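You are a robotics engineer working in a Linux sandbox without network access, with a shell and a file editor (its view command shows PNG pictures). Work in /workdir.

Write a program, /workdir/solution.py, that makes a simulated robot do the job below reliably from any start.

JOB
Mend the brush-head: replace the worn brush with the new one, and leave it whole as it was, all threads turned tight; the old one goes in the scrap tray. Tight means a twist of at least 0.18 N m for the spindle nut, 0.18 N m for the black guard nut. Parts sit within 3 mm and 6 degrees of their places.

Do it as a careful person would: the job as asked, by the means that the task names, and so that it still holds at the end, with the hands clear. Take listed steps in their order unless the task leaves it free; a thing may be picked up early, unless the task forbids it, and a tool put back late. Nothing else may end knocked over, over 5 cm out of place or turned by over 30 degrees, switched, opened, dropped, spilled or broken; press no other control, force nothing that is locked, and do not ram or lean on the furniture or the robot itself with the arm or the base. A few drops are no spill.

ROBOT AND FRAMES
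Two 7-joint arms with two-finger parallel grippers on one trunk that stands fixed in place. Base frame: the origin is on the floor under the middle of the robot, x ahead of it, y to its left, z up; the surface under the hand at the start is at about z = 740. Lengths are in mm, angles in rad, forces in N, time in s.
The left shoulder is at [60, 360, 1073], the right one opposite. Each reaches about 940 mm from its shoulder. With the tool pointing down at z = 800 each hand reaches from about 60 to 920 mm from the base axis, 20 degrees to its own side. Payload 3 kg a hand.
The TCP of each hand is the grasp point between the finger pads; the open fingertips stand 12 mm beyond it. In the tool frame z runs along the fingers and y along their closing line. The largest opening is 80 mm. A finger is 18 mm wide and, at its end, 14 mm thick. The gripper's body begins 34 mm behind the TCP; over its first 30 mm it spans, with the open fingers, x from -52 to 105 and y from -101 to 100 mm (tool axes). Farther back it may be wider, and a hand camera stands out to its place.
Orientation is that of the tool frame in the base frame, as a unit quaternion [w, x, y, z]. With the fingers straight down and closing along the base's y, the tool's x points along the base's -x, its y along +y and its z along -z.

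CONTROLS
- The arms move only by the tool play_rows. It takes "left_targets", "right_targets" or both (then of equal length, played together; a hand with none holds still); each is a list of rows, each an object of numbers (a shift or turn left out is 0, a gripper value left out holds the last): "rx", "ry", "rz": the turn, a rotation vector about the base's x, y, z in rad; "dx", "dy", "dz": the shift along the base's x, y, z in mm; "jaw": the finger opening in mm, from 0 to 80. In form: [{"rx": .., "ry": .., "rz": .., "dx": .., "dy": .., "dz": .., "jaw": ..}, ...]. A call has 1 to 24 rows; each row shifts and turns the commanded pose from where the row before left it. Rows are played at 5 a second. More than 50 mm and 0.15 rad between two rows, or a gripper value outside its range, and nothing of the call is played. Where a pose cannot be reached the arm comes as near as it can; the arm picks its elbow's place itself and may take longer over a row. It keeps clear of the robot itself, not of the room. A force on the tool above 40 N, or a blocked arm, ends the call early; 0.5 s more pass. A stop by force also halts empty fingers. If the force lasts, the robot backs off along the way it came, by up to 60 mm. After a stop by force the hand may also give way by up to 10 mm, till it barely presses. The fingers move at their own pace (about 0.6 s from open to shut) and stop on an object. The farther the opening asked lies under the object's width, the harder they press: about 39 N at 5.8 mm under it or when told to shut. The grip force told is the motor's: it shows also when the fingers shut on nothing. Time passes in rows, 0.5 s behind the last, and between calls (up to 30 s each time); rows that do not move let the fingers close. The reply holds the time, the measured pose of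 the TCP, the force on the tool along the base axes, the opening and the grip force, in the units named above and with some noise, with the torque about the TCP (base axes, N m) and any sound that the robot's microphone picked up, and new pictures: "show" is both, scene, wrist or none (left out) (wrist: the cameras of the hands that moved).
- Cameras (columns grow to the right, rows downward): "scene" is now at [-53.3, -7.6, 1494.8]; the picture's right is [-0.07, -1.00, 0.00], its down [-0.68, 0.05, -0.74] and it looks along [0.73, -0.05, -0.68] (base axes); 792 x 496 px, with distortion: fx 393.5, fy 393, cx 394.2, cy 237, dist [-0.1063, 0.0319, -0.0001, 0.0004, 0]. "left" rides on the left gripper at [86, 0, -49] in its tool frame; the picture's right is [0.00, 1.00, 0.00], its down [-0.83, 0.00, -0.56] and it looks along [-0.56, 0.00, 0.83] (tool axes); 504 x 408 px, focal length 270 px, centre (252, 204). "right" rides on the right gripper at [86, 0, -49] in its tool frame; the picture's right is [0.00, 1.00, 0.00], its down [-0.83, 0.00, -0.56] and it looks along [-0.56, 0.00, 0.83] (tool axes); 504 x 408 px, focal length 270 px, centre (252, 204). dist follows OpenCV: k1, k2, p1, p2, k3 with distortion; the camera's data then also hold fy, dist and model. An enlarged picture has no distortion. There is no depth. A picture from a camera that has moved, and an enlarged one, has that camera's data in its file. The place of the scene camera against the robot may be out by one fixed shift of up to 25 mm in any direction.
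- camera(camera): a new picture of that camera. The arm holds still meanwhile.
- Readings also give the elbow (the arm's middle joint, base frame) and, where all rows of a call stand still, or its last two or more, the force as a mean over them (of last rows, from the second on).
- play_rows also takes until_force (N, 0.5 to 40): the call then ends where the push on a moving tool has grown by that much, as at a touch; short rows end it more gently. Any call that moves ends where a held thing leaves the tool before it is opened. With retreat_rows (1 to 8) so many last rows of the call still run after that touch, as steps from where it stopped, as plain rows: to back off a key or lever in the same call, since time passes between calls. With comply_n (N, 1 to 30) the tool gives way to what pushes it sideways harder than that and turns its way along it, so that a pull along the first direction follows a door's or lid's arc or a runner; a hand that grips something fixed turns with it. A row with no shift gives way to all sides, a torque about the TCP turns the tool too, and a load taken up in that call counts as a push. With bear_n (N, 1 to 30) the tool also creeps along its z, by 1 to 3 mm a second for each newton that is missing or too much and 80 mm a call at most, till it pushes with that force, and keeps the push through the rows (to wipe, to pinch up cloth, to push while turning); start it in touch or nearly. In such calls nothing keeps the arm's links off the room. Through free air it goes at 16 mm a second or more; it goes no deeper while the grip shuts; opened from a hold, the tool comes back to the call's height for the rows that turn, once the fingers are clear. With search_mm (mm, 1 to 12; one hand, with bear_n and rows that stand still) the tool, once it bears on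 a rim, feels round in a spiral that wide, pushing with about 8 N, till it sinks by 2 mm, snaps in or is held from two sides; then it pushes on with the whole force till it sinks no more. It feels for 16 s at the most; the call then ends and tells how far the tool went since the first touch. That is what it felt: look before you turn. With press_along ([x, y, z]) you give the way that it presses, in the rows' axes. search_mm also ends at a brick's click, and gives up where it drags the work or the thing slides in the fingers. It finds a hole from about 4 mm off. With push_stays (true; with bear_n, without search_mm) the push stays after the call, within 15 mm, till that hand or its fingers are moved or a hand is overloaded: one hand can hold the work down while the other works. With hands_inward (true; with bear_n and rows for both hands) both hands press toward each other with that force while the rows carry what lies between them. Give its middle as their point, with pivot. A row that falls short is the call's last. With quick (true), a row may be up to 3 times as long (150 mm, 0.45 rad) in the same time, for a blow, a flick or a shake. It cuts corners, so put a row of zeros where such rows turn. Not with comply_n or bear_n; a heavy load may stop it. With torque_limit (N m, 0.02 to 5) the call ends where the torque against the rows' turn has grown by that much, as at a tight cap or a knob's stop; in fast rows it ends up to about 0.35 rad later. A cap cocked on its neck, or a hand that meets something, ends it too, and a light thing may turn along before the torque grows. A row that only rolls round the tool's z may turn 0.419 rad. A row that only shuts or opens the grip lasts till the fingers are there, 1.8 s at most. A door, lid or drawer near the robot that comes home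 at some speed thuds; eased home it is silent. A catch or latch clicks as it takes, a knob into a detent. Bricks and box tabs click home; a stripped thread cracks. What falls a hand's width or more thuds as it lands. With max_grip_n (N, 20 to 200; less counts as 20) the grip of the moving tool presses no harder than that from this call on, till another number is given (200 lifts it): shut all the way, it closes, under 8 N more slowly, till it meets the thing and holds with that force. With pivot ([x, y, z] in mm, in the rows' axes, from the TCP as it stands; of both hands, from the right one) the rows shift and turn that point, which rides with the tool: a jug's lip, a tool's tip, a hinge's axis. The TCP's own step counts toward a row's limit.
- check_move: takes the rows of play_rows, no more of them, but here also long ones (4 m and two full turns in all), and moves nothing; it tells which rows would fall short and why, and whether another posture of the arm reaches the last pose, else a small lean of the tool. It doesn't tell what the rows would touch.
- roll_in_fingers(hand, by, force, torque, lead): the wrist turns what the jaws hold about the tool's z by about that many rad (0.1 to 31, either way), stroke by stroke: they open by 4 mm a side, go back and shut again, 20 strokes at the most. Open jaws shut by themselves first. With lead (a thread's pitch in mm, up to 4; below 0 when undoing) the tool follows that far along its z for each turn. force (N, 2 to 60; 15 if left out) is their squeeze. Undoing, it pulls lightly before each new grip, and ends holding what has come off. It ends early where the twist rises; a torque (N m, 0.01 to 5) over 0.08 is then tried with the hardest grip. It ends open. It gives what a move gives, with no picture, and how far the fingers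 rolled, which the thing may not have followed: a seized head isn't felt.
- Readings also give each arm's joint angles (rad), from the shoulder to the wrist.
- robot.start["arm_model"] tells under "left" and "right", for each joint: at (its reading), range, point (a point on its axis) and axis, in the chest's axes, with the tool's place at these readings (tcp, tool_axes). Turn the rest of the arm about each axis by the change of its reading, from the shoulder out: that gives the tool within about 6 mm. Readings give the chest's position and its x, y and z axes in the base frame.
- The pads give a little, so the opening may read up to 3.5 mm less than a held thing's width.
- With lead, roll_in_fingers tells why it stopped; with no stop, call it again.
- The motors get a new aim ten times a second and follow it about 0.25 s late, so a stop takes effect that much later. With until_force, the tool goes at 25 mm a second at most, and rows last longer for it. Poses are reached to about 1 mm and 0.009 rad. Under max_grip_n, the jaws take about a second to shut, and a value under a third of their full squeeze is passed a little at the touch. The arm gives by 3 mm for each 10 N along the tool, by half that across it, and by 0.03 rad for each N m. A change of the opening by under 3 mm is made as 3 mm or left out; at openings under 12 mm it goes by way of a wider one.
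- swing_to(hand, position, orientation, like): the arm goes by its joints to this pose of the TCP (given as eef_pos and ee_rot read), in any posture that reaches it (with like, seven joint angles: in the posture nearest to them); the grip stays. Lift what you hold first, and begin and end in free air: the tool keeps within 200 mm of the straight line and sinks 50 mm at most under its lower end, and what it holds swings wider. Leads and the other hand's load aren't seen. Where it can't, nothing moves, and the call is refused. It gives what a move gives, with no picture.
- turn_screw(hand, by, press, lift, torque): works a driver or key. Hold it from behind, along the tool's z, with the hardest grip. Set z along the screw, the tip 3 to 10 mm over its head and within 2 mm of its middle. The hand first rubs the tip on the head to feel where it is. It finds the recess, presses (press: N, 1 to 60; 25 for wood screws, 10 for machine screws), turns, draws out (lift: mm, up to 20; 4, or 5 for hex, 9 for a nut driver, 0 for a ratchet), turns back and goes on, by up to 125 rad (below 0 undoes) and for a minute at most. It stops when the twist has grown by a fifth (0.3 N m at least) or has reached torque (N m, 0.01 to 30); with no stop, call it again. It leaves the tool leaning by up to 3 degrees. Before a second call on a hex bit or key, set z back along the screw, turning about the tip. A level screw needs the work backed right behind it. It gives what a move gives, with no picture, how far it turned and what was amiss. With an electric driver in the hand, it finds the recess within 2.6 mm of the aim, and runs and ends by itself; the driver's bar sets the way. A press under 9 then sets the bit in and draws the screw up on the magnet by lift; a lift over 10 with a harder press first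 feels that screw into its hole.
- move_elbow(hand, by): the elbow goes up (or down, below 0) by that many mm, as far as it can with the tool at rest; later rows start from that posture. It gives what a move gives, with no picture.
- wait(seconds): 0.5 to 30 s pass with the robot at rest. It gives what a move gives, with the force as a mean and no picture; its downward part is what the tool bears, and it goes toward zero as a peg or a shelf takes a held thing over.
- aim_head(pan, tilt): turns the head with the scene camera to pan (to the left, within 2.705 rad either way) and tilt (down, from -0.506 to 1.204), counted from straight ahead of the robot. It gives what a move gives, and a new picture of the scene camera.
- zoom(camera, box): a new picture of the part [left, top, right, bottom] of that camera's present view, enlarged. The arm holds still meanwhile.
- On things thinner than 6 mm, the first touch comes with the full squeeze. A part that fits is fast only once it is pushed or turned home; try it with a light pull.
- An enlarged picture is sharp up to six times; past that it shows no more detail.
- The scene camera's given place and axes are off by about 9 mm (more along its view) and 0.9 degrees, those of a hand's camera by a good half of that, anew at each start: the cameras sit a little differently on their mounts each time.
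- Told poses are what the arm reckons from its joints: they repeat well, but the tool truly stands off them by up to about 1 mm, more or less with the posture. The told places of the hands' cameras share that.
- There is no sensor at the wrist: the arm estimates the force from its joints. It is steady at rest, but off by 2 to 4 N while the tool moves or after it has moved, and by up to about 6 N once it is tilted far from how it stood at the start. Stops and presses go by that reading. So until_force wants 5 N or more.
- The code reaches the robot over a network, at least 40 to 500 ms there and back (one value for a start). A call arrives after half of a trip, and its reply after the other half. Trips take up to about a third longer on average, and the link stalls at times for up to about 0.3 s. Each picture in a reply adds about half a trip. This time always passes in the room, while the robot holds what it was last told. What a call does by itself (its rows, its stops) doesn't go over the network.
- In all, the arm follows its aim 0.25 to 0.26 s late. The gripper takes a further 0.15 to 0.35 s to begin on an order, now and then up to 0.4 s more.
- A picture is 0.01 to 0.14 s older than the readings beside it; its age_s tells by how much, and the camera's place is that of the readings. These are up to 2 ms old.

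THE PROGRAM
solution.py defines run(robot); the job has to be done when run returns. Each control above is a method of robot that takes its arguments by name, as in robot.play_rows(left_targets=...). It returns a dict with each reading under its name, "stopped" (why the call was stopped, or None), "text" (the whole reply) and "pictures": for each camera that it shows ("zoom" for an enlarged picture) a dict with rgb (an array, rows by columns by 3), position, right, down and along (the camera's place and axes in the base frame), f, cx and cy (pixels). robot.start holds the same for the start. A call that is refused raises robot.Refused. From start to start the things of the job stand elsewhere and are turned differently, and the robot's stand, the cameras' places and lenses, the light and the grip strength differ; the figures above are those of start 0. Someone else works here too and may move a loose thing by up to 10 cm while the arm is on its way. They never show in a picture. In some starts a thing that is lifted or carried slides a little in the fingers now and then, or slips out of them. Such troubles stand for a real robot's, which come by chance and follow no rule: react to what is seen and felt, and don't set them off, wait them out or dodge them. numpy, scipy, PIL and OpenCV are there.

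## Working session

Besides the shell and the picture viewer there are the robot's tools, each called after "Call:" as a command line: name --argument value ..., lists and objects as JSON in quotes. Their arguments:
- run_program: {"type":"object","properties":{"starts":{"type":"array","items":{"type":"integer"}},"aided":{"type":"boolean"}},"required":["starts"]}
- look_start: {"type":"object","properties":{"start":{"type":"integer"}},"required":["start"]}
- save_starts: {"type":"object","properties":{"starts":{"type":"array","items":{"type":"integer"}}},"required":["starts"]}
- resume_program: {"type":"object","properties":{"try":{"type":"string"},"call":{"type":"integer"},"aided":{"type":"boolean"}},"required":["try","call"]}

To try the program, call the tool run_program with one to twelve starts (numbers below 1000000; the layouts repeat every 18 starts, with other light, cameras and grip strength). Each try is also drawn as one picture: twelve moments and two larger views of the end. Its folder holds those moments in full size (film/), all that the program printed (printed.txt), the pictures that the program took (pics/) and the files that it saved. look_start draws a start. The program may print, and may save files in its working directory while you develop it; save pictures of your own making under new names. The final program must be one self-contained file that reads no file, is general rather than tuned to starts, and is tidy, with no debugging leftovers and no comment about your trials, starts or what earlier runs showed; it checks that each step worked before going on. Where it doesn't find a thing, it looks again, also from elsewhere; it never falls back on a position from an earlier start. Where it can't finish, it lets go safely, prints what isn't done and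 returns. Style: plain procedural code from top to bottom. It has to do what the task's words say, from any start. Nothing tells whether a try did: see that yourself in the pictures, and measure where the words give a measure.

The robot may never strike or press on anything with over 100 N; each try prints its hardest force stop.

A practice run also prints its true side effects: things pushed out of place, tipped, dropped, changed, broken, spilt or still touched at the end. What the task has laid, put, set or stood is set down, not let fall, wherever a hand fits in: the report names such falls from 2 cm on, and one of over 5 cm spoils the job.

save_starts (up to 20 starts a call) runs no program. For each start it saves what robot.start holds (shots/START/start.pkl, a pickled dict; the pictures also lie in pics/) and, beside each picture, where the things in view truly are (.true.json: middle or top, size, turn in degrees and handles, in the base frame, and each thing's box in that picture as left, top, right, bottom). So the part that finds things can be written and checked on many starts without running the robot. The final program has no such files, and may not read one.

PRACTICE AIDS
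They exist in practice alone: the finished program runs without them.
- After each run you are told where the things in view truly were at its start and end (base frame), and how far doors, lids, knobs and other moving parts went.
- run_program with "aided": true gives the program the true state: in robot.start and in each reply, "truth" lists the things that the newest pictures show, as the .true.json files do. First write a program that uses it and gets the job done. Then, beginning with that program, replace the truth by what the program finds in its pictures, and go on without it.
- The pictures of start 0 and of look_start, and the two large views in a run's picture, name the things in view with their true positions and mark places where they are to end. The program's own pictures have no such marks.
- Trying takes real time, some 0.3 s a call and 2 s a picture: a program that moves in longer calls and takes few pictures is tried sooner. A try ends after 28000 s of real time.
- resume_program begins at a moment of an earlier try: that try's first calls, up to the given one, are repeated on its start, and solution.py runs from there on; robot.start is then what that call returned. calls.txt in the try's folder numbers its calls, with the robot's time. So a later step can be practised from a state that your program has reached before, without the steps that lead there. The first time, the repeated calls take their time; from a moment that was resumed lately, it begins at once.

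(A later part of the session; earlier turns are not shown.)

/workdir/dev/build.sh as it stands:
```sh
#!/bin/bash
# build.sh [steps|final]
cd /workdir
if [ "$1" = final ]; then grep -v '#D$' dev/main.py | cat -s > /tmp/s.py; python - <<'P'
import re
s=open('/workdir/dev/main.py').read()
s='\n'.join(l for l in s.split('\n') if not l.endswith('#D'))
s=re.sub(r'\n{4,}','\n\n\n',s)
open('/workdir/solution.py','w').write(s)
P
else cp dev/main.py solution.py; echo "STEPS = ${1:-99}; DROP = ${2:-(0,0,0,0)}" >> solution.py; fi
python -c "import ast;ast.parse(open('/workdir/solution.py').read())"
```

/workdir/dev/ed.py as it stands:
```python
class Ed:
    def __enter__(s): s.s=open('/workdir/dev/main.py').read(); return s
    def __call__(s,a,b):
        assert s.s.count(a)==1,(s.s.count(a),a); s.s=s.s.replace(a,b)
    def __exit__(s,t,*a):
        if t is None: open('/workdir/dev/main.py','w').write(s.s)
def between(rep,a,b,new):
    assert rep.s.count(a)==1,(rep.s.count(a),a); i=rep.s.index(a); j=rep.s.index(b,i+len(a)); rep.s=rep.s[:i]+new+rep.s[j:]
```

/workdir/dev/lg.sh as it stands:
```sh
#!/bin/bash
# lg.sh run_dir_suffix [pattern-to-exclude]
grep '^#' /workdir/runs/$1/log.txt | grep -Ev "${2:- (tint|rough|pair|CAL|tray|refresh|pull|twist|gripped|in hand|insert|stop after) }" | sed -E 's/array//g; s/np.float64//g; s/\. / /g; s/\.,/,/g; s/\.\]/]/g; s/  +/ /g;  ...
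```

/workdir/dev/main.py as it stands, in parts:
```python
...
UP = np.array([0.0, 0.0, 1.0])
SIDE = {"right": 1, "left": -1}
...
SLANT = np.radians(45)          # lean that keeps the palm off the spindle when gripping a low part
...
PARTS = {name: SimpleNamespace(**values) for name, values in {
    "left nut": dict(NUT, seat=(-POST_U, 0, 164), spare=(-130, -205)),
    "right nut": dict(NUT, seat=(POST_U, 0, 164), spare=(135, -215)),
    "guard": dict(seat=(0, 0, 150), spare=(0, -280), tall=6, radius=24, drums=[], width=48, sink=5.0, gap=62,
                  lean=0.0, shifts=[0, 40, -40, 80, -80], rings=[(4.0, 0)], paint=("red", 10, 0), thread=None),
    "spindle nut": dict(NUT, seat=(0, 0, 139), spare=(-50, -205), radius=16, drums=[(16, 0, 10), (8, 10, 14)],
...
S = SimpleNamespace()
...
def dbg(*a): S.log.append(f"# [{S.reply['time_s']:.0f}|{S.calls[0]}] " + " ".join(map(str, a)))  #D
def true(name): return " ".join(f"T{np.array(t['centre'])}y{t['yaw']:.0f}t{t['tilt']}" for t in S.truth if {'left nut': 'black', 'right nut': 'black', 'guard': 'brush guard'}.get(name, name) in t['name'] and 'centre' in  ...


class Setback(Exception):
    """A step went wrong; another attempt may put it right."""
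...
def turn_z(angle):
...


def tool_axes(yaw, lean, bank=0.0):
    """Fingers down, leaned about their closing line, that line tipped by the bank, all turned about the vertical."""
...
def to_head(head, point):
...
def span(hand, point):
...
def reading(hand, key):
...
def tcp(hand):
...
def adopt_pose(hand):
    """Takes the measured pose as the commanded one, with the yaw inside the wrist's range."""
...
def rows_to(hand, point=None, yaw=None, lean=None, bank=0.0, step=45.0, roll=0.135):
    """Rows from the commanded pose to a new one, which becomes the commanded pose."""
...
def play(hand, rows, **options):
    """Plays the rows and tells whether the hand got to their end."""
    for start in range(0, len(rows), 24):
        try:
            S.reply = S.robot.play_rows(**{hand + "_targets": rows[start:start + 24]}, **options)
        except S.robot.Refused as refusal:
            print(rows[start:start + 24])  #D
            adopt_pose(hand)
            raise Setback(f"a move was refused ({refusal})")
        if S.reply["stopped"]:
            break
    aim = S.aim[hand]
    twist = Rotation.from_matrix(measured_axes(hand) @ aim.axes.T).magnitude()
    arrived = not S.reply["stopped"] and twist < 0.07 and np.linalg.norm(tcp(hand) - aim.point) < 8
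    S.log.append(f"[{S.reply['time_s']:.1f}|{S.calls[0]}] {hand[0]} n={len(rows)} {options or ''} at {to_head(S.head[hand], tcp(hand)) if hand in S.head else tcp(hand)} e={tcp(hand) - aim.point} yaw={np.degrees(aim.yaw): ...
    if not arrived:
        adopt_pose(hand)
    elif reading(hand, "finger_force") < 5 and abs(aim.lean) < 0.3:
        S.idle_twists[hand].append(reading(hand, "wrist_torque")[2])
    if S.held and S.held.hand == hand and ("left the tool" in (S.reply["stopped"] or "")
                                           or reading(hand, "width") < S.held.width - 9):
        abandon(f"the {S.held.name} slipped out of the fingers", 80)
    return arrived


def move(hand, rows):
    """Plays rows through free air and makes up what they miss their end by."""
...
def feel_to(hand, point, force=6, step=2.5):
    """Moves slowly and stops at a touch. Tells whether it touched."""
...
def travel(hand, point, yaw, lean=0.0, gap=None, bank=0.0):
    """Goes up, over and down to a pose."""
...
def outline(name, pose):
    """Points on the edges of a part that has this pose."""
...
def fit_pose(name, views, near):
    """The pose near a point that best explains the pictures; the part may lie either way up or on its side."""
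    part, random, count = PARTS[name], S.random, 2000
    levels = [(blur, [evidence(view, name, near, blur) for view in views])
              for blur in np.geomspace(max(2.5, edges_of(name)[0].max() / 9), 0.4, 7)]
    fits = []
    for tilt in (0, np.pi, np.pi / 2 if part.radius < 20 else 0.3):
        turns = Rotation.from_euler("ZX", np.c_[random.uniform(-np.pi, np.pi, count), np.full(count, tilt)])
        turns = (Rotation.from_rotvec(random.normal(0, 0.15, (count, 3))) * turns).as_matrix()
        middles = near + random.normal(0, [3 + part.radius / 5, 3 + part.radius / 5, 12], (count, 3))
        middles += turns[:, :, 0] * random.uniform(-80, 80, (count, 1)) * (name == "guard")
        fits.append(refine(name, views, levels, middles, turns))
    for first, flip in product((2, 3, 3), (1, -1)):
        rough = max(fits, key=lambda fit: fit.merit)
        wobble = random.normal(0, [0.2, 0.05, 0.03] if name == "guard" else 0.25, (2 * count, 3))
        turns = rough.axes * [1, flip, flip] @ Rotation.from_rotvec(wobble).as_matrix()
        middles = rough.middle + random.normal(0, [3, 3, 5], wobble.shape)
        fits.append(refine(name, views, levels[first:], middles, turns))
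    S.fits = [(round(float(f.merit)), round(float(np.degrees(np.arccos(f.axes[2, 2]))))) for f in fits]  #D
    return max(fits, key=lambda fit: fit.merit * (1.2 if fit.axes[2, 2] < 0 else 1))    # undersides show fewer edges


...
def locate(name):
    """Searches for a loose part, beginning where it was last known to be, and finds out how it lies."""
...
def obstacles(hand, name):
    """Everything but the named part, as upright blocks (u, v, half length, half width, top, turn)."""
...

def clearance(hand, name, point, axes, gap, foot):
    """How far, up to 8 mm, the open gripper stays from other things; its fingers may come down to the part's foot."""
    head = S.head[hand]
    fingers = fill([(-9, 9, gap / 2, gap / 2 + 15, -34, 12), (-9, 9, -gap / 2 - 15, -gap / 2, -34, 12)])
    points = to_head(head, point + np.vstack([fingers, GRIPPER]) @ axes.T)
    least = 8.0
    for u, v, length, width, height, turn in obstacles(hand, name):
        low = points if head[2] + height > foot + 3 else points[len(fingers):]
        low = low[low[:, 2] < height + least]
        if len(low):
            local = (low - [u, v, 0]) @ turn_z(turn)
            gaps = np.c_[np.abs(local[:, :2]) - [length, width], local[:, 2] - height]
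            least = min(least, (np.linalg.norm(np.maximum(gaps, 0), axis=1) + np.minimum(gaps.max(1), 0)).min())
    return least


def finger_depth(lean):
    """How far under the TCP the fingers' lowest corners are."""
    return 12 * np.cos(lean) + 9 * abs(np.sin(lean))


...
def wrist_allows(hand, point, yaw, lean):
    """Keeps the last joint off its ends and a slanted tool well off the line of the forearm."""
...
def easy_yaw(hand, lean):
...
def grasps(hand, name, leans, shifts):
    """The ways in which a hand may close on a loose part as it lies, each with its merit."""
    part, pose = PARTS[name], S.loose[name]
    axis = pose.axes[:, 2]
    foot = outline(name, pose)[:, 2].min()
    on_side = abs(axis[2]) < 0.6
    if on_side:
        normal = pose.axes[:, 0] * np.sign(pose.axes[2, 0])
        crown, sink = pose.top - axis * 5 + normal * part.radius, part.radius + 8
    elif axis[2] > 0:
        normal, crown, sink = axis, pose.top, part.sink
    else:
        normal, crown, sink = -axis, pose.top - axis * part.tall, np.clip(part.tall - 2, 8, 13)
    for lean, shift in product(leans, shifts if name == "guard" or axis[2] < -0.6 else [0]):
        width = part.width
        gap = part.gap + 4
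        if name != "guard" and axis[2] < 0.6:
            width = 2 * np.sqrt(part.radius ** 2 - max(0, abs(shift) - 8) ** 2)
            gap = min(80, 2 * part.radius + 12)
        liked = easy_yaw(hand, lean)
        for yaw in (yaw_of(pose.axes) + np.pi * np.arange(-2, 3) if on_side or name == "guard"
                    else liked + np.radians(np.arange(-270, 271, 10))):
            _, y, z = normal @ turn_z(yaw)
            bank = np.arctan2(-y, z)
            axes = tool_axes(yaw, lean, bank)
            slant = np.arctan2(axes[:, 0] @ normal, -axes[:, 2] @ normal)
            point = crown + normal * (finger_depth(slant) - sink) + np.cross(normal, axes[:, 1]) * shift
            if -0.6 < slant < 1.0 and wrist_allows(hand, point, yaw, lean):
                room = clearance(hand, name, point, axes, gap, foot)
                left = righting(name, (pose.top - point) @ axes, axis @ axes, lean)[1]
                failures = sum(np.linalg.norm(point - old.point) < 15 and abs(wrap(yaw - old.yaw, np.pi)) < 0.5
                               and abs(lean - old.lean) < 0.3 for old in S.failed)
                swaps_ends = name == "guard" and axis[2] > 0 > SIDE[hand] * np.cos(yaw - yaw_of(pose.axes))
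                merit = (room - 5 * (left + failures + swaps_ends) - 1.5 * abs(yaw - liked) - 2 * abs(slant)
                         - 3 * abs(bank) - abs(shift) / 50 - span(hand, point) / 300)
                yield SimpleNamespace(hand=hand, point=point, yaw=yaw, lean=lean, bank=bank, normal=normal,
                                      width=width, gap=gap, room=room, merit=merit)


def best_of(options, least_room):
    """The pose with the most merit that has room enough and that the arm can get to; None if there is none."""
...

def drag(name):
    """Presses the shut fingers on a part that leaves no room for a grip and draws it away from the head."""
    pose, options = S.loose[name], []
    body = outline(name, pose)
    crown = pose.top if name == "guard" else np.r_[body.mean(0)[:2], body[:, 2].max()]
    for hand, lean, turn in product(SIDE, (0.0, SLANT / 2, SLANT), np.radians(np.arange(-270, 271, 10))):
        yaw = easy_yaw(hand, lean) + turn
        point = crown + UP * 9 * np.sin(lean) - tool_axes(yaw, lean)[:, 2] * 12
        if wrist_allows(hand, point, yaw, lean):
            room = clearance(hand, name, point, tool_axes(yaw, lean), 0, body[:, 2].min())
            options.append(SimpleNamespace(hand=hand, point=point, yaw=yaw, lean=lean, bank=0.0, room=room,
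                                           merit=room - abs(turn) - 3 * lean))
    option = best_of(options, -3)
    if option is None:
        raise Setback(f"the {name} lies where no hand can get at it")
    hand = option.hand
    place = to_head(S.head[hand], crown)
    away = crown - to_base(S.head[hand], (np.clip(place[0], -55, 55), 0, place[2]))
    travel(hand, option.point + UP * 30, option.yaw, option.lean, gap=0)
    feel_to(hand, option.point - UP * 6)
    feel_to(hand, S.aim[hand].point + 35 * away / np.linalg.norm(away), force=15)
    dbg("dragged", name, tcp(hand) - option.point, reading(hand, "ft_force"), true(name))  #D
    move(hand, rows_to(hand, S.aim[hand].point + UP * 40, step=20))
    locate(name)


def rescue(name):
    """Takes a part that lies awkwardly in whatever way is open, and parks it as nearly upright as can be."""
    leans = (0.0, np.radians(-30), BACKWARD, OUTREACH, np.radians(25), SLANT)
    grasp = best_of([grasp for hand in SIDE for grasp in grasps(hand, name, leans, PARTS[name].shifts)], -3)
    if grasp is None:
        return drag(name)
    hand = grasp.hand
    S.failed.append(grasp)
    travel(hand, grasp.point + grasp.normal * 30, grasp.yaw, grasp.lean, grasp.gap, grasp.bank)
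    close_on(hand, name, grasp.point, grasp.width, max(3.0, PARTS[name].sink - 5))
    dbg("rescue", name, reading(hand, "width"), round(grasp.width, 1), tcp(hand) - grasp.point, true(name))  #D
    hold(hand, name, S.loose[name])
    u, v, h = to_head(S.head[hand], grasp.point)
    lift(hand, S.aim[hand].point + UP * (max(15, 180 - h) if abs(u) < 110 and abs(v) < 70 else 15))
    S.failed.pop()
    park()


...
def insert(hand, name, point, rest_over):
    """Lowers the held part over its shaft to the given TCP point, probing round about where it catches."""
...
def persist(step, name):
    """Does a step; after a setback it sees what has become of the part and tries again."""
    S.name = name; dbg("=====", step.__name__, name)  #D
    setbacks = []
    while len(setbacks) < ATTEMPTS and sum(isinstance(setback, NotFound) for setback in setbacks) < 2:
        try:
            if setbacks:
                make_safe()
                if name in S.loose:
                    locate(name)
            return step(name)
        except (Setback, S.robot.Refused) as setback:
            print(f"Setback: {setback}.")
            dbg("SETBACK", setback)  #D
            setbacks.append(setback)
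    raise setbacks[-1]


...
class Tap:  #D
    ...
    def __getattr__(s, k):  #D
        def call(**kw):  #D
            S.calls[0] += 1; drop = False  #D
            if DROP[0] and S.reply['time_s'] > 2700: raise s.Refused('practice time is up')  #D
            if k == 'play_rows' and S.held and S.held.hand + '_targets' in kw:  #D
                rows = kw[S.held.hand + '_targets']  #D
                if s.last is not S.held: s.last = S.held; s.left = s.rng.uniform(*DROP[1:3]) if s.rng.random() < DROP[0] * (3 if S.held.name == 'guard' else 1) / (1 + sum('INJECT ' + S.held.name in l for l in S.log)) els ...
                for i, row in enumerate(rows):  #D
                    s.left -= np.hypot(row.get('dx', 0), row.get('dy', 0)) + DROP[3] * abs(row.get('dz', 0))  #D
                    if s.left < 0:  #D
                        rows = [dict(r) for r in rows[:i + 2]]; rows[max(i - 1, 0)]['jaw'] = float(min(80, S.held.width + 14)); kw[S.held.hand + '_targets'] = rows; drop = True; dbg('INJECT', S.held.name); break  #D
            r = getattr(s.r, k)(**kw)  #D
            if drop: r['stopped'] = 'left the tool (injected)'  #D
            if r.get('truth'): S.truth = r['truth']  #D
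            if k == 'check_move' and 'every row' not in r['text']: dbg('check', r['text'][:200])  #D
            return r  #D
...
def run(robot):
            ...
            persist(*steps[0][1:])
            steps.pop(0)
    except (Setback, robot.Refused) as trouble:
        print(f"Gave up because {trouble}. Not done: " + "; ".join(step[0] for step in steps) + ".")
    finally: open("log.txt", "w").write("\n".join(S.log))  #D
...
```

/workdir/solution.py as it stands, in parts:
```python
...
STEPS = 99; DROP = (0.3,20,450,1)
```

```bash
cd /workdir; dev/build.sh final; f(){ dev/lg.sh $1 | sed -E 's/\[\([-0-9]+, [0-9]+\).*\)\] //; s/suspects.*T\[/sus T[/' | cut -c1-150; }; f 024_start304 | awk '/take_off guard/{f=1} f' | head -40;  grep -B3 -m2 "something is in the way" runs/024_start304/log.txt | sed -E 's/\. / /g; s/  +/ /g; s/\[ /[/g; s/q=.*//' | cut -c1-200
```

```text
[292|165] ===== take_off guard
[304|173] best of 27 0 right [0 -280 13] [84 -0 0] room 8.0 merit 8.0
[307|175] elbow [0.11 0.78 0.5 1.4 -0.4 1.06 -0.79] [0.22 0.7 0.35 1.39 -0.25 1.09 -0.86] None
[307|176] INJECT guard
[310|177] SETBACK the guard slipped out of the fingers
[318|180] sus T[539 -10 753]y-95t15
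[325|188] FIT guard 0.63 [-0.6 -168 9 ] tilt 14.0 True [540 -9.6 748.9] T[539 -10 753]y-95t15
[340|196] FIT guard 0.67 [-0.7 -168.1 8.6] tilt 14.0 True [539.9 -9.6 748.5] T[539 -10 753]y-95t15
[340|197] best of 50 0 right [-0.66 -170.53 18.34] [85 0 -14] room 2.8 merit 0.1
[353|198] RESYNC [1.31 1.21 0.87]
[360|202] SETBACK something is in the way of the guard
[368|205] sus T[539 -10 753]y-95t15
[374|213] FIT guard 0.59 [-0.9 -168.3 8.9] tilt 14.0 True [539.7 -9.3 748.8] T[539 -10 753]y-95t15
[389|221] FIT guard 0.66 [-0.8 -168.1 8.9] tilt 15.0 True [539.9 -9.5 748.7] T[539 -10 753]y-95t15
[389|222] best of 50 0 right [39.2 -170.25 18.94] [85 0 -15] room 3.8 merit 0.3
[408|226] SETBACK something is in the way of the guard
[414|229] elbow [-0.92 -0.55 0.57 2.45 0.31 1.18 -0.53] [-0.82 -0.52 0.49 2.46 0.26 1.17 -0.49] None
[418|231] sus T[539 -10 753]y-95t15
[423|239] FIT guard 0.62 [-0.4 -168 8.8] tilt 14.0 True [540 -9.9 748.7] T[539 -10 753]y-95t15
[439|247] FIT guard 0.66 [-0.9 -168.1 8.6] tilt 14.0 True [539.8 -9.4 748.4] T[539 -10 753]y-95t15
[439|248] best of 50 0 right [-0.92 -171.19 20.76] [85 -22 -14] room 2.7 merit -0.8
[457|252] SETBACK something is in the way of the guard
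[467|254] SWING True [-0.17 -0.46 -0.1 2.46 -0.04 1.15 -0.24] None
[470|256] sus T[539 -10 753]y-95t15
[476|264] FIT guard 0.62 [-0.7 -168.2 9.1] tilt 14.0 True [539.8 -9.6 749 ] T[539 -10 753]y-95t15
[492|272] FIT guard 0.66 [-0.7 -168.1 9 ] tilt 14.0 True [539.9 -9.5 748.8] T[539 -10 753]y-95t15
[492|273] best of 50 0 right [-40.69 -170.92 18.62] [85 0 -14] room 3.2 merit -0.4
[511|277] SETBACK something is in the way of the guard
[519|280] sus T[539 -10 753]y-95t15
[525|288] FIT guard 0.62 [-0.5 -168.2 9.1] tilt 14.0 True [539.7 -9.7 749 ] T[539 -10 753]y-95t15
[540|296] FIT guard 0.65 [-0.7 -168.2 8.9] tilt 14.0 True [539.8 -9.5 748.7] T[539 -10 753]y-95t15
[540|297] best of 50 0 right [79.23 -169.82 19.19] [85 0 -14] room 3.6 merit -0.5
[559|301] SETBACK something is in the way of the guard
[567|304] sus T[539 -10 753]y-95t15
[573|312] FIT guard 0.62 [-0.8 -168.1 8.8] tilt 14.0 True [539.9 -9.4 748.7] T[539 -10 753]y-95t15
[588|320] FIT guard 0.67 [-1 -168.2 8.7] tilt 14.0 True [539.8 -9.2 748.6] T[539 -10 753]y-95t15
[588|321] best of 50 0 right [38.93 -170.95 21.04] [85 -22 -14] room 3.2 merit -1.0
[606|325] SETBACK something is in the way of the guard
[613|328] elbow [-1.03 -0.59 0.67 2.44 0.36 1.21 -0.59] [-0.69 -0.49 0.38 2.45 0.18 1.16 -0.43] None
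[617|330] sus T[539 -10 753]y-95t15
[355.9|200] r n=5 at [-0.67 -178.63 47.57] e=[-0.69 0.11 0.16] yaw=85 lean=0 eR=[-6 -8 2.] F=[-0.6 -0.1 1.7] Tz=0.07 w=65.7 g=0.1 
[358.9|201] r n=12 {'until_force': 6} at [-0.08 -171.53 23.77] e=[-1.06 -0.48 5.43] yaw=85 lean=0 eR=[-6 -8 2.] F=[-0.6 -0.6 3.4] Tz=0.0 w=65.7 g=0.0 
[360.1|202] r n=3 {'until_force': 9} at [-0.65 -171.89 24.27] e=[-1.36 0.12 5.93] yaw=85 lean=0 eR=[2 -0 -3.] F=[-0.7 -1.3 2.4] Tz=0.03 w=65.7 g=0.0 
# [360|202] SETBACK something is in the way of the guard
--
[403.2|224] r n=5 at [39.21 -178.41 47.67] e=[-0.49 -0.09 -0.27] yaw=85 lean=0 eR=[3 0 -2.] F=[0.5 -1 1 ] Tz=0.15 w=65.7 g=0.0 
[406.3|225] r n=13 {'until_force': 6} at [39.86 -171.91 23.67] e=[-1.72 -0.49 4.73] yaw=85 lean=0 eR=[0 3 -1.] F=[0.4 -1.1 3 ] Tz=0.2 w=65.7 g=0.0 
[407.6|226] r n=3 {'until_force': 9} at [39.66 -171.93 23.67] e=[-1.72 -0.29 4.73] yaw=85 lean=-0 eR=[-0 -0 0.] F=[-0.2 -1.7 3.6] Tz=0.19 w=65.7 g=0.0 
# [408|226] SETBACK something is in the way of the guard
```

```bash
cd /workdir; cat > dev/f.sh <<'EOF'
#!/bin/bash
# f.sh run from-pattern [n]
/workdir/dev/lg.sh $1 ' (tint|rough|pair|CAL|tray|refresh|pull|twist|gripped|in hand|insert|stop after|elbow|SWING|RESYNC|suspects) ' 300| sed -E 's/\[\([-0-9]+, [0-9]+\).*\)\] //; s/(True|False) \[[^]]*\]/\1/' | awk "/$2/{f=1} f" | awk '/ FIT /{if(p!=""){n++}; p=$0; next} {if(p!=""){print p (n?" (+" n ")":""); p="";n=0}; print}' | cut -c1-150 | head -${3:-40}
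EOF
chmod +x dev/f.sh; dev/f.sh 024_start301 'take_off guard' 44 | sed -n '3,12p;34,44p'; echo; dev/f.sh 024_start303 'put_on guard' 50 | sed -n '3,16p;34,50p'
```

```text
[334|193] INJECT guard
[336|194] SETBACK the guard slipped out of the fingers
[487|273] FIT guard 0.61 [8.6 -186.8 11.1] tilt 179.0 True T[533 43 748]y-79t178 (+7)
[487|274] best of 12 0 left [-71.17 -192.06 21.01] [-79 -30 -1] room -1.0 merit -10.7
[506|279] SETBACK something is in the way of the guard
[546|302] FIT guard 0.62 [8.6 -187 10.8] tilt 179.0 True T[533 43 748]y-79t178 (+1)
[546|303] best of 13 0 left [-71.25 -192.49 20.72] [-79 -30 -1] room -0.8 merit -15.6
[564|307] SETBACK something is in the way of the guard
[583|319] FIT guard 0.62 [8.8 -186.9 10.6] tilt 179.0 True T[533 43 748]y-79t178
[583|320] best of 12 0 left [-70.96 -192.31 17.73] [-79 0 -1] room -1.1 merit -20.3
[1058|528] SETBACK something is in the way of the guard
[1099|549] FIT guard 0.62 [8.6 -186.8 10.9] tilt 179.0 True T[533 43 748]y-79t178 (+1)
[1099|550] best of 12 0 left [-71.18 -192.16 21 ] [-79 45 -0] room -0.8 merit -28.9
[1118|554] rescue guard 47.6 48 [-0.91 -0.09 0.27] T[536 43 747]y-79t180
[1119|556] best of 70 0 left [-277.35 -36.26 33.27] [-153 45 0] room 8.0 merit 7.3
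[1137|561] set down guard [0.06 -0.09 -0.59] T[581 309 762]y-153t178
[1166|581] FIT guard 0.61 [-250.5 -111.1 22.9] tilt 179.0 True T[580 309 759]y-153t180 (+1)
[1166|582] best of 68 0 left [-264.35 -73.62 32.58] [-153 -22 1] room 8.0 merit -3.2
[1183|586] rescue guard 47.6 48 [-1.11 0.3 0.5 ] T[580 310 759]y-153t180
[1185|588] best of 43 0 left [-181.8 -133.92 134.45] [-153 90 0] room 8.0 merit 7.3
[1198|592] set down guard [-0.55 0.5 0.03] T[591 252 843]y26t68

[1004|520] spot guard 0.55 [0.14 0.62 0 ] [0.07 -280.78 6 ] 83.6 T[432 64 747]y-96t0 [432.4 64.38 746.49]
[1011|525] INJECT guard
[1016|526] SETBACK the guard slipped out of the fingers
[1060|550] FIT guard 0.66 [2.2 -162.6 10.6] tilt 13.0 True T[548 48 755]y-90t13 (+1)
[1075|554] best of 52 0 right [81.84 -154.59 22.95] [90 0 -13] room 6.6 merit 2.1
[1091|561] SETBACK the fingers shut to 0.0 mm, which is not the guard
[1139|583] FIT guard 0.61 [3.4 -184.4 3 ] tilt 1.0 True T[527 50 747]y-92t0 (+1)
[1150|585] none of 0
[1150|586] best of 8 0 left [-76.27 -191.07 13 ] [-92 0 -0] room -2.5 merit -6.0
[1160|590] SETBACK something is in the way of the guard
[1202|612] FIT guard 0.62 [3.7 -184.2 3 ] tilt 1.0 True T[527 50 747]y-92t0 (+1)
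[1213|614] none of 0
[1213|615] best of 8 0 left [-75.77 -191.08 15.5 ] [-92 -22 -0] room -2.8 merit -7.1
[1224|619] SETBACK something is in the way of the guard
[1557|768] none of 0
[1557|769] best of 7 0 left [-76.58 -191.06 15.68] [-92 25 -0] room -2.3 merit -14.0
[1568|773] SETBACK something is in the way of the guard
[1610|794] FIT guard 0.61 [3.2 -184.4 3.2] tilt 1.0 True T[527 50 747]y-92t0 (+1)
[1623|798] none of 0
[1623|799] best of 8 0 left [-76.14 -191.42 15.85] [-92 45 -0] room -1.7 merit -14.1
[1634|803] SETBACK something is in the way of the guard
[1682|827] FIT guard 0.62 [3.6 -184.6 2.9] tilt 1.0 True T[527 50 747]y-92t0 (+1)
[1695|831] none of 0
[1695|832] best of 8 0 left [-76.3 -191.52 13 ] [-92 0 -0] room -2.1 merit -15.6
[1706|837] SETBACK something is in the way of the guard
[1753|860] FIT guard 0.62 [3.5 -184.7 2.7] tilt 1.0 True T[527 50 747]y-92t0 (+1)
[1764|862] none of 0
[1764|863] best of 9 0 left [-76.23 -191.68 15.5 ] [-92 -22 -0] room -2.3 merit -16.5
[1776|868] rescue guard 47.5 48 [-1.2 -0.63 3.21] T[527 50 747]y-92t0
[1777|870] best of 26 0 left [-80.6 -282.08 18.81] [-97 -22 0] room 8.0 merit 8.0
[1777|871] INJECT guard
```

```bash
cd /workdir; dev/f.sh 024_start307 'take_off guard' 50 | head -44; echo;  dev/f.sh 024_start306 'prepare' 300 | grep -E "=====|SETBACK" | cut -c1-70 | uniq -f1 -c | head -50
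```

```text
[319|160] ===== take_off guard
[341|171] best of 27 0 left [-0 -280 13] [-76 -0 0] room 8.0 merit 8.0
[344|174] INJECT guard
[347|175] SETBACK the guard slipped out of the fingers
[393|196] FIT guard 0.29 [-4.9 -95.9 50.9] tilt 59.0 True T[667 -8 776]y-70t90 (+1)
[405|198] best of 1 0 left [-3.41 -162.95 90.99] [-74 -30 59] room 8.0 merit -1.9
[420|203] SETBACK the fingers shut to 0.0 mm, which is not the guard
[564|271] FIT guard 0.54 [-4.3 -92.6 36 ] tilt 90.0 True T[667 -8 776]y-70t90 (+5)
[564|271] none of 0
[584|274] best of 48 0 left [-1.32 -99.45 50.43] [-136 22 0] room 8.0 merit 6.3
[601|281] dragged guard [-33.12 -8.92 23.84] [2.9 -1.9 -0.8] T[667 -8 776]y-70t90
[668|311] FIT guard 0.55 [-4.8 -92.5 35.9] tilt 90.0 True T[667 -8 776]y-70t90 (+2)
[668|311] none of 0
[681|313] best of 46 0 left [-1.83 -99.35 50.36] [-136 22 0] room 8.0 merit 6.3
[698|320] dragged guard [-33.5 -8.34 24.31] [2.2 -0.9 -1.7] T[667 -8 776]y-70t90
[749|344] FIT guard 0.53 [-4.7 -92.4 35.7] tilt 90.0 True T[667 -8 776]y-70t90 (+1)
[749|344] none of 0
[768|347] best of 46 0 left [-1.69 -99.27 50.16] [-136 22 0] room 8.0 merit 6.3
[780|351] dragged guard [-32.92 -8.03 24.61] [1.5 -1.2 0.4] T[667 -8 776]y-70t90
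[886|398] FIT guard 0.55 [-4.5 -92.1 36 ] tilt 90.0 True T[667 -8 776]y-70t90 (+3)
[886|398] none of 0
[899|400] best of 46 0 left [-1.5 -98.97 50.5 ] [-136 22 0] room 8.0 merit 6.3
[912|404] dragged guard [-33.64 -9.11 24.47] [1.7 -1.4 -2 ] T[668 -8 776]y-70t90
[1034|460] FIT guard 0.46 [-3.3 -95.6 35.2] tilt 81.0 True T[668 -8 776]y-70t90 (+4)
[1034|460] none of 0
[1046|462] best of 52 0 left [-0.35 -102.44 50.12] [-136 22 0] room 8.0 merit 6.3
[1062|468] dragged guard [-33.85 -8.77 24.44] [1.4 -2.8 -0.7] T[668 -8 776]y-70t90
[1177|517] FIT guard 0.34 [-12 -97.4 25.7] tilt 91.0 True T[668 -8 776]y-70t90 (+4)
[1177|517] none of 0
[1177|518] best of 48 0 left [-8.65 -103.84 40.2 ] [-126 22 0] room 8.0 merit 6.1
[1192|520] SETBACK the left hand was held up: stopped in row 4 (left hand): the force on the tool passed its limit at 40 N (the readings are from afte
[1248|543] FIT guard 0.54 [-1.6 -89.9 35.8] tilt 90.0 True T[670 -10 776]y-70t90 (+1)
[1248|543] none of 0
[1248|544] best of 26 0 right [-4.21 -96.38 50.36] [154 22 0] room 8.0 merit 6.1
[1268|548] dragged guard [-32.89 -9.11 23.66] [0 0.1 -1.1] T[670 -10 776]y-70t90
[1357|588] FIT guard 0.33 [-14.4 -95.2 30.4] tilt 81.0 True T[670 -10 776]y-70t90 (+3)
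[1357|588] none of 0
[1376|591] best of 51 0 left [-10.75 -101.6 45.36] [-126 22 0] room 8.0 merit 6.1
[1391|597] dragged guard [-33.8 -9.27 29.01] [1.7 -1.8 -0.6] T[671 -10 776]y-70t90
[1427|617] FIT guard 0.53 [-2.1 -89.8 36.1] tilt 89.0 True T[671 -10 776]y-70t90 (+1)
[1427|617] none of 0
[1427|618] best of 26 0 right [-4.76 -96.3 50.7 ] [154 22 0] room 8.0 merit 6.1
[1446|622] dragged guard [-33.64 -9.27 23.93] [0.9 -0.1 0.5] T[670 -10 776]y-70t90
[1545|669] FIT guard 0.29 [-10.5 -94.7 50.4] tilt 58.0 True T[670 -10 776]y-70t90 (+4)

      1 [0|0] ===== prepare new brush
      1 [68|49] ===== take_off left nut
      1 [192|105] ===== take_off right nut
      1 [302|157] SETBACK the right nut slipped out of the fingers
      1 [453|232] ===== take_off guard
      1 [484|250] ===== take_off spindle nut
      1 [578|295] SETBACK the spindle nut slipped out of the fingers
      1 [750|376] ===== take_off flange
      1 [773|388] SETBACK the flange slipped out of the fingers
      1 [816|414] ===== take_off green brush
      1 [844|429] ===== take_off spacer
      1 [868|443] ===== scrap worn brush
      1 [896|458] ===== put_on new brush
      1 [935|476] ===== put_on spacer
      1 [963|489] SETBACK the spacer slipped out of the fingers
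      8 [1259|624] SETBACK something is in the way of the spacer
      1 [1691|846] ===== put_on green brush
      1 [1708|856] SETBACK the green brush slipped out of the fingers
      1 [1822|912] ===== put_on flange
      1 [1861|935] ===== put_on spindle nut
      1 [1890|952] SETBACK the spindle nut slipped out of the fingers
      1 [2116|1054] ===== put_on guard
      2 [2135|1066] SETBACK the guard slipped out of the fingers
      8 [2269|1131] SETBACK something is in the way of the guard
      1 [2711|1338] SETBACK practice time is up
      1 [2711|1339] SETBACK a move was refused (practice time is up)
```

```bash
cd /workdir; dev/f.sh 024_start306 'put_on spacer' 40 | sed -n '4,16p;28,36p'; echo;  dev/f.sh 024_start306 'put_on guard' 20 | sed -n '4,18p'; grep -B3 -m1 "something is in the way of the spacer" runs/024_start306/log.txt | sed -E 's/\. / /g; s/  +/ /g; s/\[ /[/g; s/q=.*//' | cut -c1-200; echo; grep -B4 -m1 "passed its limit" runs/024_start309/log.txt | sed -E 's/\. / /g; s/  +/ /g; s/\[ /[/g; s/q=.*\] //' | cut -c1-230; echo; grep -B4 -m1 "shut to 0.0" runs/024_start303/log.txt | sed -E 's/\. / /g; s/  +/ /g; s/\[ /[/g; s/q=.*\] //' | cut -c1-200; echo; dev/f.sh 024_start310 'put_on new' 16 | tail -13
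```

```text
[958|488] INJECT spacer
[963|489] SETBACK the spacer slipped out of the fingers
[980|501] FIT spacer 0.62 [60.6 -70.1 18.5] tilt 178.0 True T[586 -94 758]y-101t0
[980|501] none of 0
[980|501] none of 0
[990|503] best of 27 0 left [61.74 -78.9 38.65] [-183 45 0] room 4.4 merit 2.1
[1006|507] dragged spacer [-34.9 -1.06 0.21] [2.6 0 -2.6] T[584 -95 758]y-102t0
[1026|520] FIT spacer 0.64 [60.6 -71.4 18.8] tilt 179.0 True T[584 -95 758]y-102t0
[1026|520] none of 0
[1026|520] none of 0
[1040|523] best of 37 0 left [61.89 -71.68 35.8 ] [-3 0 0] room 4.7 merit 3.1
[1055|528] dragged spacer [-35.8 -1.29 0.26] [1.6 0.6 -1.1] T[579 -95 758]y-102t0
[1071|540] FIT spacer 0.67 [61.2 -76.9 18.6] tilt 178.0 True T[579 -95 758]y-102t0
[1148|577] none of 0
[1157|579] best of 54 0 left [69.29 -87.15 38.65] [-133 45 0] room 8.0 merit 4.8
[1172|583] dragged spacer [-33.93 -2.01 0.71] [3 2.6 -0.6] T[574 -95 758]y-102t0
[1191|596] FIT spacer 0.64 [62.3 -81.5 18.6] tilt 178.0 True T[574 -95 758]y-102t0
[1191|596] none of 0
[1191|596] none of 0
[1201|598] best of 58 0 left [69.96 -87.19 38.65] [-133 45 0] room 8.0 merit 4.8
[1216|602] dragged spacer [-34.25 -0.65 0.61] [2.9 2.8 0.8] T[573 -96 758]y-102t0
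[1240|618] FIT spacer 0.66 [62.7 -82.2 18.8] tilt 177.0 True T[573 -96 758]y-102t0

[2131|1065] INJECT guard
[2135|1066] SETBACK the guard slipped out of the fingers
[2167|1086] FIT guard 0.65 [0.7 -281 2.9] tilt 1.0 True T[378 -22 747]y-92t0 (+1)
[2179|1089] best of 1 0 right [0.27 -280.91 13 ] [88 0 -0] room 8.0 merit 6.4
[2186|1094] spot guard 0.6 [0.29 -0.09 0 ] [0.34 -280.61 6 ] 87.9 T[378 -22 747]y-92t0 [377.51 -23.17 745.84]
[2193|1099] INJECT guard
[2198|1100] SETBACK the guard slipped out of the fingers
[2246|1124] FIT guard 0.64 [1.2 -156.5 10.5] tilt 19.0 True T[500 -30 755]y-93t20 (+1)
[2257|1127] best of 40 0 right [1.34 -159.82 19.92] [87 0 -19] room 7.4 merit 4.5
[2269|1131] SETBACK something is in the way of the guard
[2323|1155] FIT guard 0.64 [1.4 -156.5 10.4] tilt 19.0 True T[500 -30 755]y-93t20 (+1)
[2334|1158] best of 40 0 right [41.36 -160.22 19.96] [87 0 -19] room 7.6 merit 4.0
[2346|1162] SETBACK something is in the way of the guard
[2379|1181] FIT guard 0.62 [1.4 -156.9 10.5] tilt 19.0 True T[500 -30 755]y-93t20 (+1)
[2390|1184] best of 40 0 right [1.25 -160.82 22.34] [87 -22 -19] room 7.5 merit 3.9
[1255.5|622] l n=5 at [64.33 -82.56 54.96] e=[-0.24 -0.47 -0.54] yaw=-33 lean=0 eR=[-4 -1 2.] F=[0.1 1.8 0.3] Tz=-0.17 w=47.5 g=0.1 
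[1257.8|623] l n=12 {'until_force': 6} at [63.83 -82.59 40.26] e=[-0.24 0.03 14.76] yaw=-33 lean=0 eR=[-2 -1 2.] F=[1.4 0.8 1 ] Tz=-0.08 w=47.5 g=0.1 
[1259.3|624] l n=6 {'until_force': 9} at [64.38 -81.76 40.36] e=[0.56 -0.57 14.86] yaw=-33 lean=-0 eR=[-0 -4 2.] F=[1.4 1 0.7] Tz=-0.08 w=47.5 g=0.1 
# [1259|624] SETBACK something is in the way of the spacer

[596.8|285] l n=14 at [-51.05 -206.1 211.75] e=[-1.31 0.77 1.75] yaw=-77 lean=0 eR=[7 -1 1.] F=[-0.6 1.1 -3.1] Tz=0.1 w=29.1 g=37.2 
# [597|285] RESYNC [-1.31 0.77 1.75]
[597.8|286] l n=1 at [-49.73 -204.86 209.85] e=[0.19 -0.23 -0.15] yaw=-77 lean=0 eR=[-3 -0 -9.] F=[-0.4 0.7 -3 ] Tz=-0.03 w=29.1 g=37.3 
[599.9|287] l n=6 at [-50.21 -204.24 33.45] e=[0.69 0.37 -0.05] yaw=-77 lean=0 eR=[-2 -3 -7.] F=[-1.3 0.4 -2.4] Tz=0.04 w=29.1 g=36.4 
[602.6|288] l n=16 {'until_force': 6} at [-50.3 -204.63 14.65] e=[0.29 0.37 21.15] yaw=-77 lean=0 eR=[-3 -0 -7.] F=[-1.3 0.7 -0.4] Tz=0.03 w=29.2 g=37.1 stopped in row 9 (left hand): the force on the tool passed its limit at 40 N 

[1086.5|558] r n=13 {'until_force': 6} at [82.18 -154.43 23.93] e=[0.12 -0.36 0.98] yaw=90 lean=0 eR=[-0 6 0.] F=[1.2 -0.1 0.4] Tz=0.02 w=66.0 g=0.1 stopped in row 13 (right hand): the force on the to
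[1087.5|559] r n=1 at [82.32 -154.72 25.23] e=[-0.3 -0.1 0.1] yaw=90 lean=-0 eR=[-0 -3 -0.] F=[1.4 -0.5 -0.5] Tz=-0.01 w=66.0 g=0.2 
[1089.2|560] r n=1 {'max_grip_n': 40} at [82.43 -154.81 25.03] e=[-0.4 -0.2 -0.1] yaw=90 lean=-0 eR=[-0 -3 -0.] F=[1.2 -0.5 0.8] Tz=-0.07 w=0.0 g=21.4 
[1090.7|561] r n=1 at [82.51 -154.69 25.13] e=[-0.3 -0.3 -0 ] yaw=90 lean=-0 eR=[-0 -3 -0.] F=[1.2 -0.5 0.8] Tz=-0.07 w=62.0 g=0.0 
# [1091|561] SETBACK the fingers shut to 0.0 mm, which is not the guard

[880|500] INJECT new brush
[885|501] SETBACK the new brush slipped out of the fingers
[904|513] FIT new brush 0.6 [-160.2 78.4 24.4] tilt 179.0 True T[795 33 766]y39t180
[904|514] best of 36 0 left [-186.95 62.94 40.22] [-69 -22 0] room 8.0 merit -2.7
[923|519] SETBACK the fingers shut to 0.0 mm, which is not the new brush
[937|530] FIT new brush 0.58 [-144.2 117.8 25.1] tilt 179.0 True T[831 11 766]y51t180
[937|531] best of 11 0 left [-164.29 93.9 40.65] [-49 -30 -0] room 5.7 merit -5.3
[956|536] rescue new brush 70.5 75.0 [-0.48 -0.37 -0.22] T[835 6 766]y43t180
[957|538] best of 25 0 left [-184.92 -112.01 76.32] [-179 90 0] room 8.0 merit 7.7
[973|543] SETBACK the new brush slipped out of the fingers
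[989|555] FIT new brush 0.59 [-195.8 -49.3 25.6] tilt 0.0 True T[675 89 766]y-96t0
[989|556] best of 7 0 left [-195.81 -49.29 44.55] [-179 45 -0] room 8.0 merit 3.9
[1002|560] spot new brush 0.69 [-0.26 -0.1 0 ] [-195.67 -49.53 40 ] 0.0 T[675 89 766]y-96t0 [673.97 89.3 780.07]
```

```bash
cd /workdir/dev; cp main.py main_v2c.py; cat > /tmp/e1.py <<'EOF'
from ed import *
with Ed() as rep:
    rep('''def clearance(hand, name, point, axes, gap, foot):''', '''def distance_to(block, places):
    """How far the nearest of these places is from a block; inside it, how deep, below zero."""
    u, v, length, width, height, turn = block
    local = (places - [u, v, 0]) @ turn_z(turn)
    gaps = np.c_[np.abs(local[:, :2]) - [length, width], local[:, 2] - height]
    return (np.linalg.norm(np.maximum(gaps, 0), axis=1) + np.minimum(gaps.max(1), 0)).min()


def clearance(hand, name, point, axes, gap, foot):''')
    between(rep, '''    for u, v, length, width, height, turn in obstacles(hand, name):''', '''def finger_depth''', '''    for block in obstacles(hand, name):
        height = block[4]
        low = points if head[2] + height > foot + 3 else points[len(fingers):]
        low = low[low[:, 2] < height + least]
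        if len(low):
            least = min(least, distance_to(block, low))
    return least


''')
    rep('for tilt in (0, np.pi, np.pi / 2 if part.radius < 20 else 0.3):', 'for tilt in (0, 0.3, np.pi / 2, np.pi):')
    rep('''    if on_side:
        normal = pose''', '''    if on_side and name == "guard":
        return
    if on_side:
        normal = pose''')
    rep('''        width = part.width
        gap = part.gap + 4
''', '''        width, gap = part.width, part.gap + 4
        bite = sink + (8 if name == "guard" and axis[2] > 0 and abs(shift) < 45 else 0)      # with the guard's ribs
''')
    rep('''merit = (room - 5 * (left + failures + swaps_ends) - 1.5 * abs(yaw - liked) - 2 * abs(slant)
                         - 3 * abs(bank) - abs(shift) / 50 - span(hand, point) / 300)''',
        '''merit = (room - 5 * (left + failures + swaps_ends + (bite < 6)) - 1.5 * abs(yaw - liked)
                         - 2 * abs(slant) - 3 * abs(bank) - abs(shift) / 50 - span(hand, point) / 300)''')
    rep('width=width, gap=gap, room=room, merit=merit)', 'width=width, gap=gap, bite=bite, room=room, merit=merit)')
    rep('max(3.0, PARTS[name].sink - 5))', 'max(3.0, grasp.bite - 4.5))')
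    between(rep, '''def drag(name):''', '''def rescue(name):''', '''def freest_way(hand, name):
    """The short level shift that takes a loose part farthest from other things; a guard on edge goes sideways."""
    head, pose = S.head[hand], S.loose[name]
    body = outline(name, pose)
    walls = [block for block in obstacles(hand, name) if head[2] + block[4] > body[:, 2].min() + 3]
    angles = head[3] + np.arange(12) * np.pi / 6
    if name == "guard" and abs(pose.axes[2, 1]) > 0.8:
        angles = np.arctan2(*pose.axes[1::-1, 2]) + np.array([0, np.pi])

    def freedom(way):
        stops = [to_head(head, body + way * share) for share in (0.3, 0.6, 1.0)]
        return sum(min(distance_to(block, places) for block in walls) for places in stops) - way[0] / 3

    return max((35 * turn_z(angle)[:, 0] for angle in angles), key=freedom)


def drag(name):
    """Presses the shut fingers on a part that cannot be gripped as it lies and draws it into the open."""
    pose, options = S.loose[name], []
    body = outline(name, pose)
    crown = pose.top if pose.axes[2, 2] > 0.8 else np.r_[body.mean(0)[:2], body[:, 2].max()]
    for hand, lean, turn in product(SIDE, (0.0, SLANT / 2, SLANT), np.radians(np.arange(-270, 271, 10))):
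        yaw = easy_yaw(hand, lean) + turn
        axes = tool_axes(yaw, lean)
        point = crown - axes @ [-9.0 if lean else 0.0, 0.0, 12.0]
        if wrist_allows(hand, point, yaw, lean):
            room = clearance(hand, name, point, axes, 0, body[:, 2].min())
            options.append(SimpleNamespace(hand=hand, point=point, yaw=yaw, lean=lean, bank=0.0, room=room,
                                           merit=room - abs(turn) - 3 * lean))
    option = best_of(options, -3)
    if option is None:
        raise Setback(f"the {name} lies where no hand can get at it")
    hand = option.hand
    travel(hand, option.point + UP * 30, option.yaw, option.lean, gap=0)
    if feel_to(hand, option.point - UP * 6) and tcp(hand)[2] < option.point[2] + 10:
        rows = rows_to(hand, S.aim[hand].point + freest_way(hand, name), step=3)
        play(hand, [{"dz": 0}] * 4 + rows, bear_n=7, press_along=[0, 0, -1])
        adopt_pose(hand)
    dbg("dragged", name, tcp(hand) - option.point, reading(hand, "ft_force"), true(name))  #D
    move(hand, rows_to(hand, S.aim[hand].point + UP * 40, step=20))
    locate(name)


''')
    rep('''    if grasp is None:
        return drag(name)
    hand = grasp.hand
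    S.failed.append(grasp)
''', '''    if grasp is not None:
        S.failed.append(grasp)
    if grasp is None or len(S.failed) % 3 == 0:
        return drag(name)
    hand = grasp.hand
''')
    rep('''    """Takes a part that lies awkwardly in whatever way is open, and parks it as nearly upright as can be."""
''', '''    """Takes a part that lies awkwardly in whatever way is open, and parks it as nearly upright as can be.

    Where no way is open, or two have just failed, the part is dragged instead.
    """
''')
    rep('''    S.failed.pop()
''', '''    S.failed.clear()
''')
    rep('''    setbacks = []
''', '''    setbacks, S.failed = [], []
''')
    rep('''            steps.pop(0)
''', '''            steps.pop(0)
            if not steps and STEPS < 10: [drag(n) for n in ("left nut", "new brush", "guard")]  #D
''')
    rep('''            print(rows[start:start + 24])  #D
''', '')
    rep("raise s.Refused('practice time is up')", "raise RuntimeError('practice time is up')")
EOF
PYTHONPATH=. python /tmp/e1.py; python - <<'EOF'
import sys; sys.path.insert(0,'/workdir/dev')
from main import *
for lean in (0,SLANT/2,SLANT):
    a=tool_axes(0,lean); print([ (a@[s*9,0,12]).round(1) for s in (-1,1)])
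EOF
./build.sh 4 '(0.3,20,450,1)'
```

```text
[array([  9.,   0., -12.]), array([ -9.,   0., -12.])]
[array([  3.7,   0. , -14.5]), array([-12.9,   0. ,  -7.6])]
[array([ -2.1,   0. , -14.8]), array([-14.8,   0. ,  -2.1])]
```

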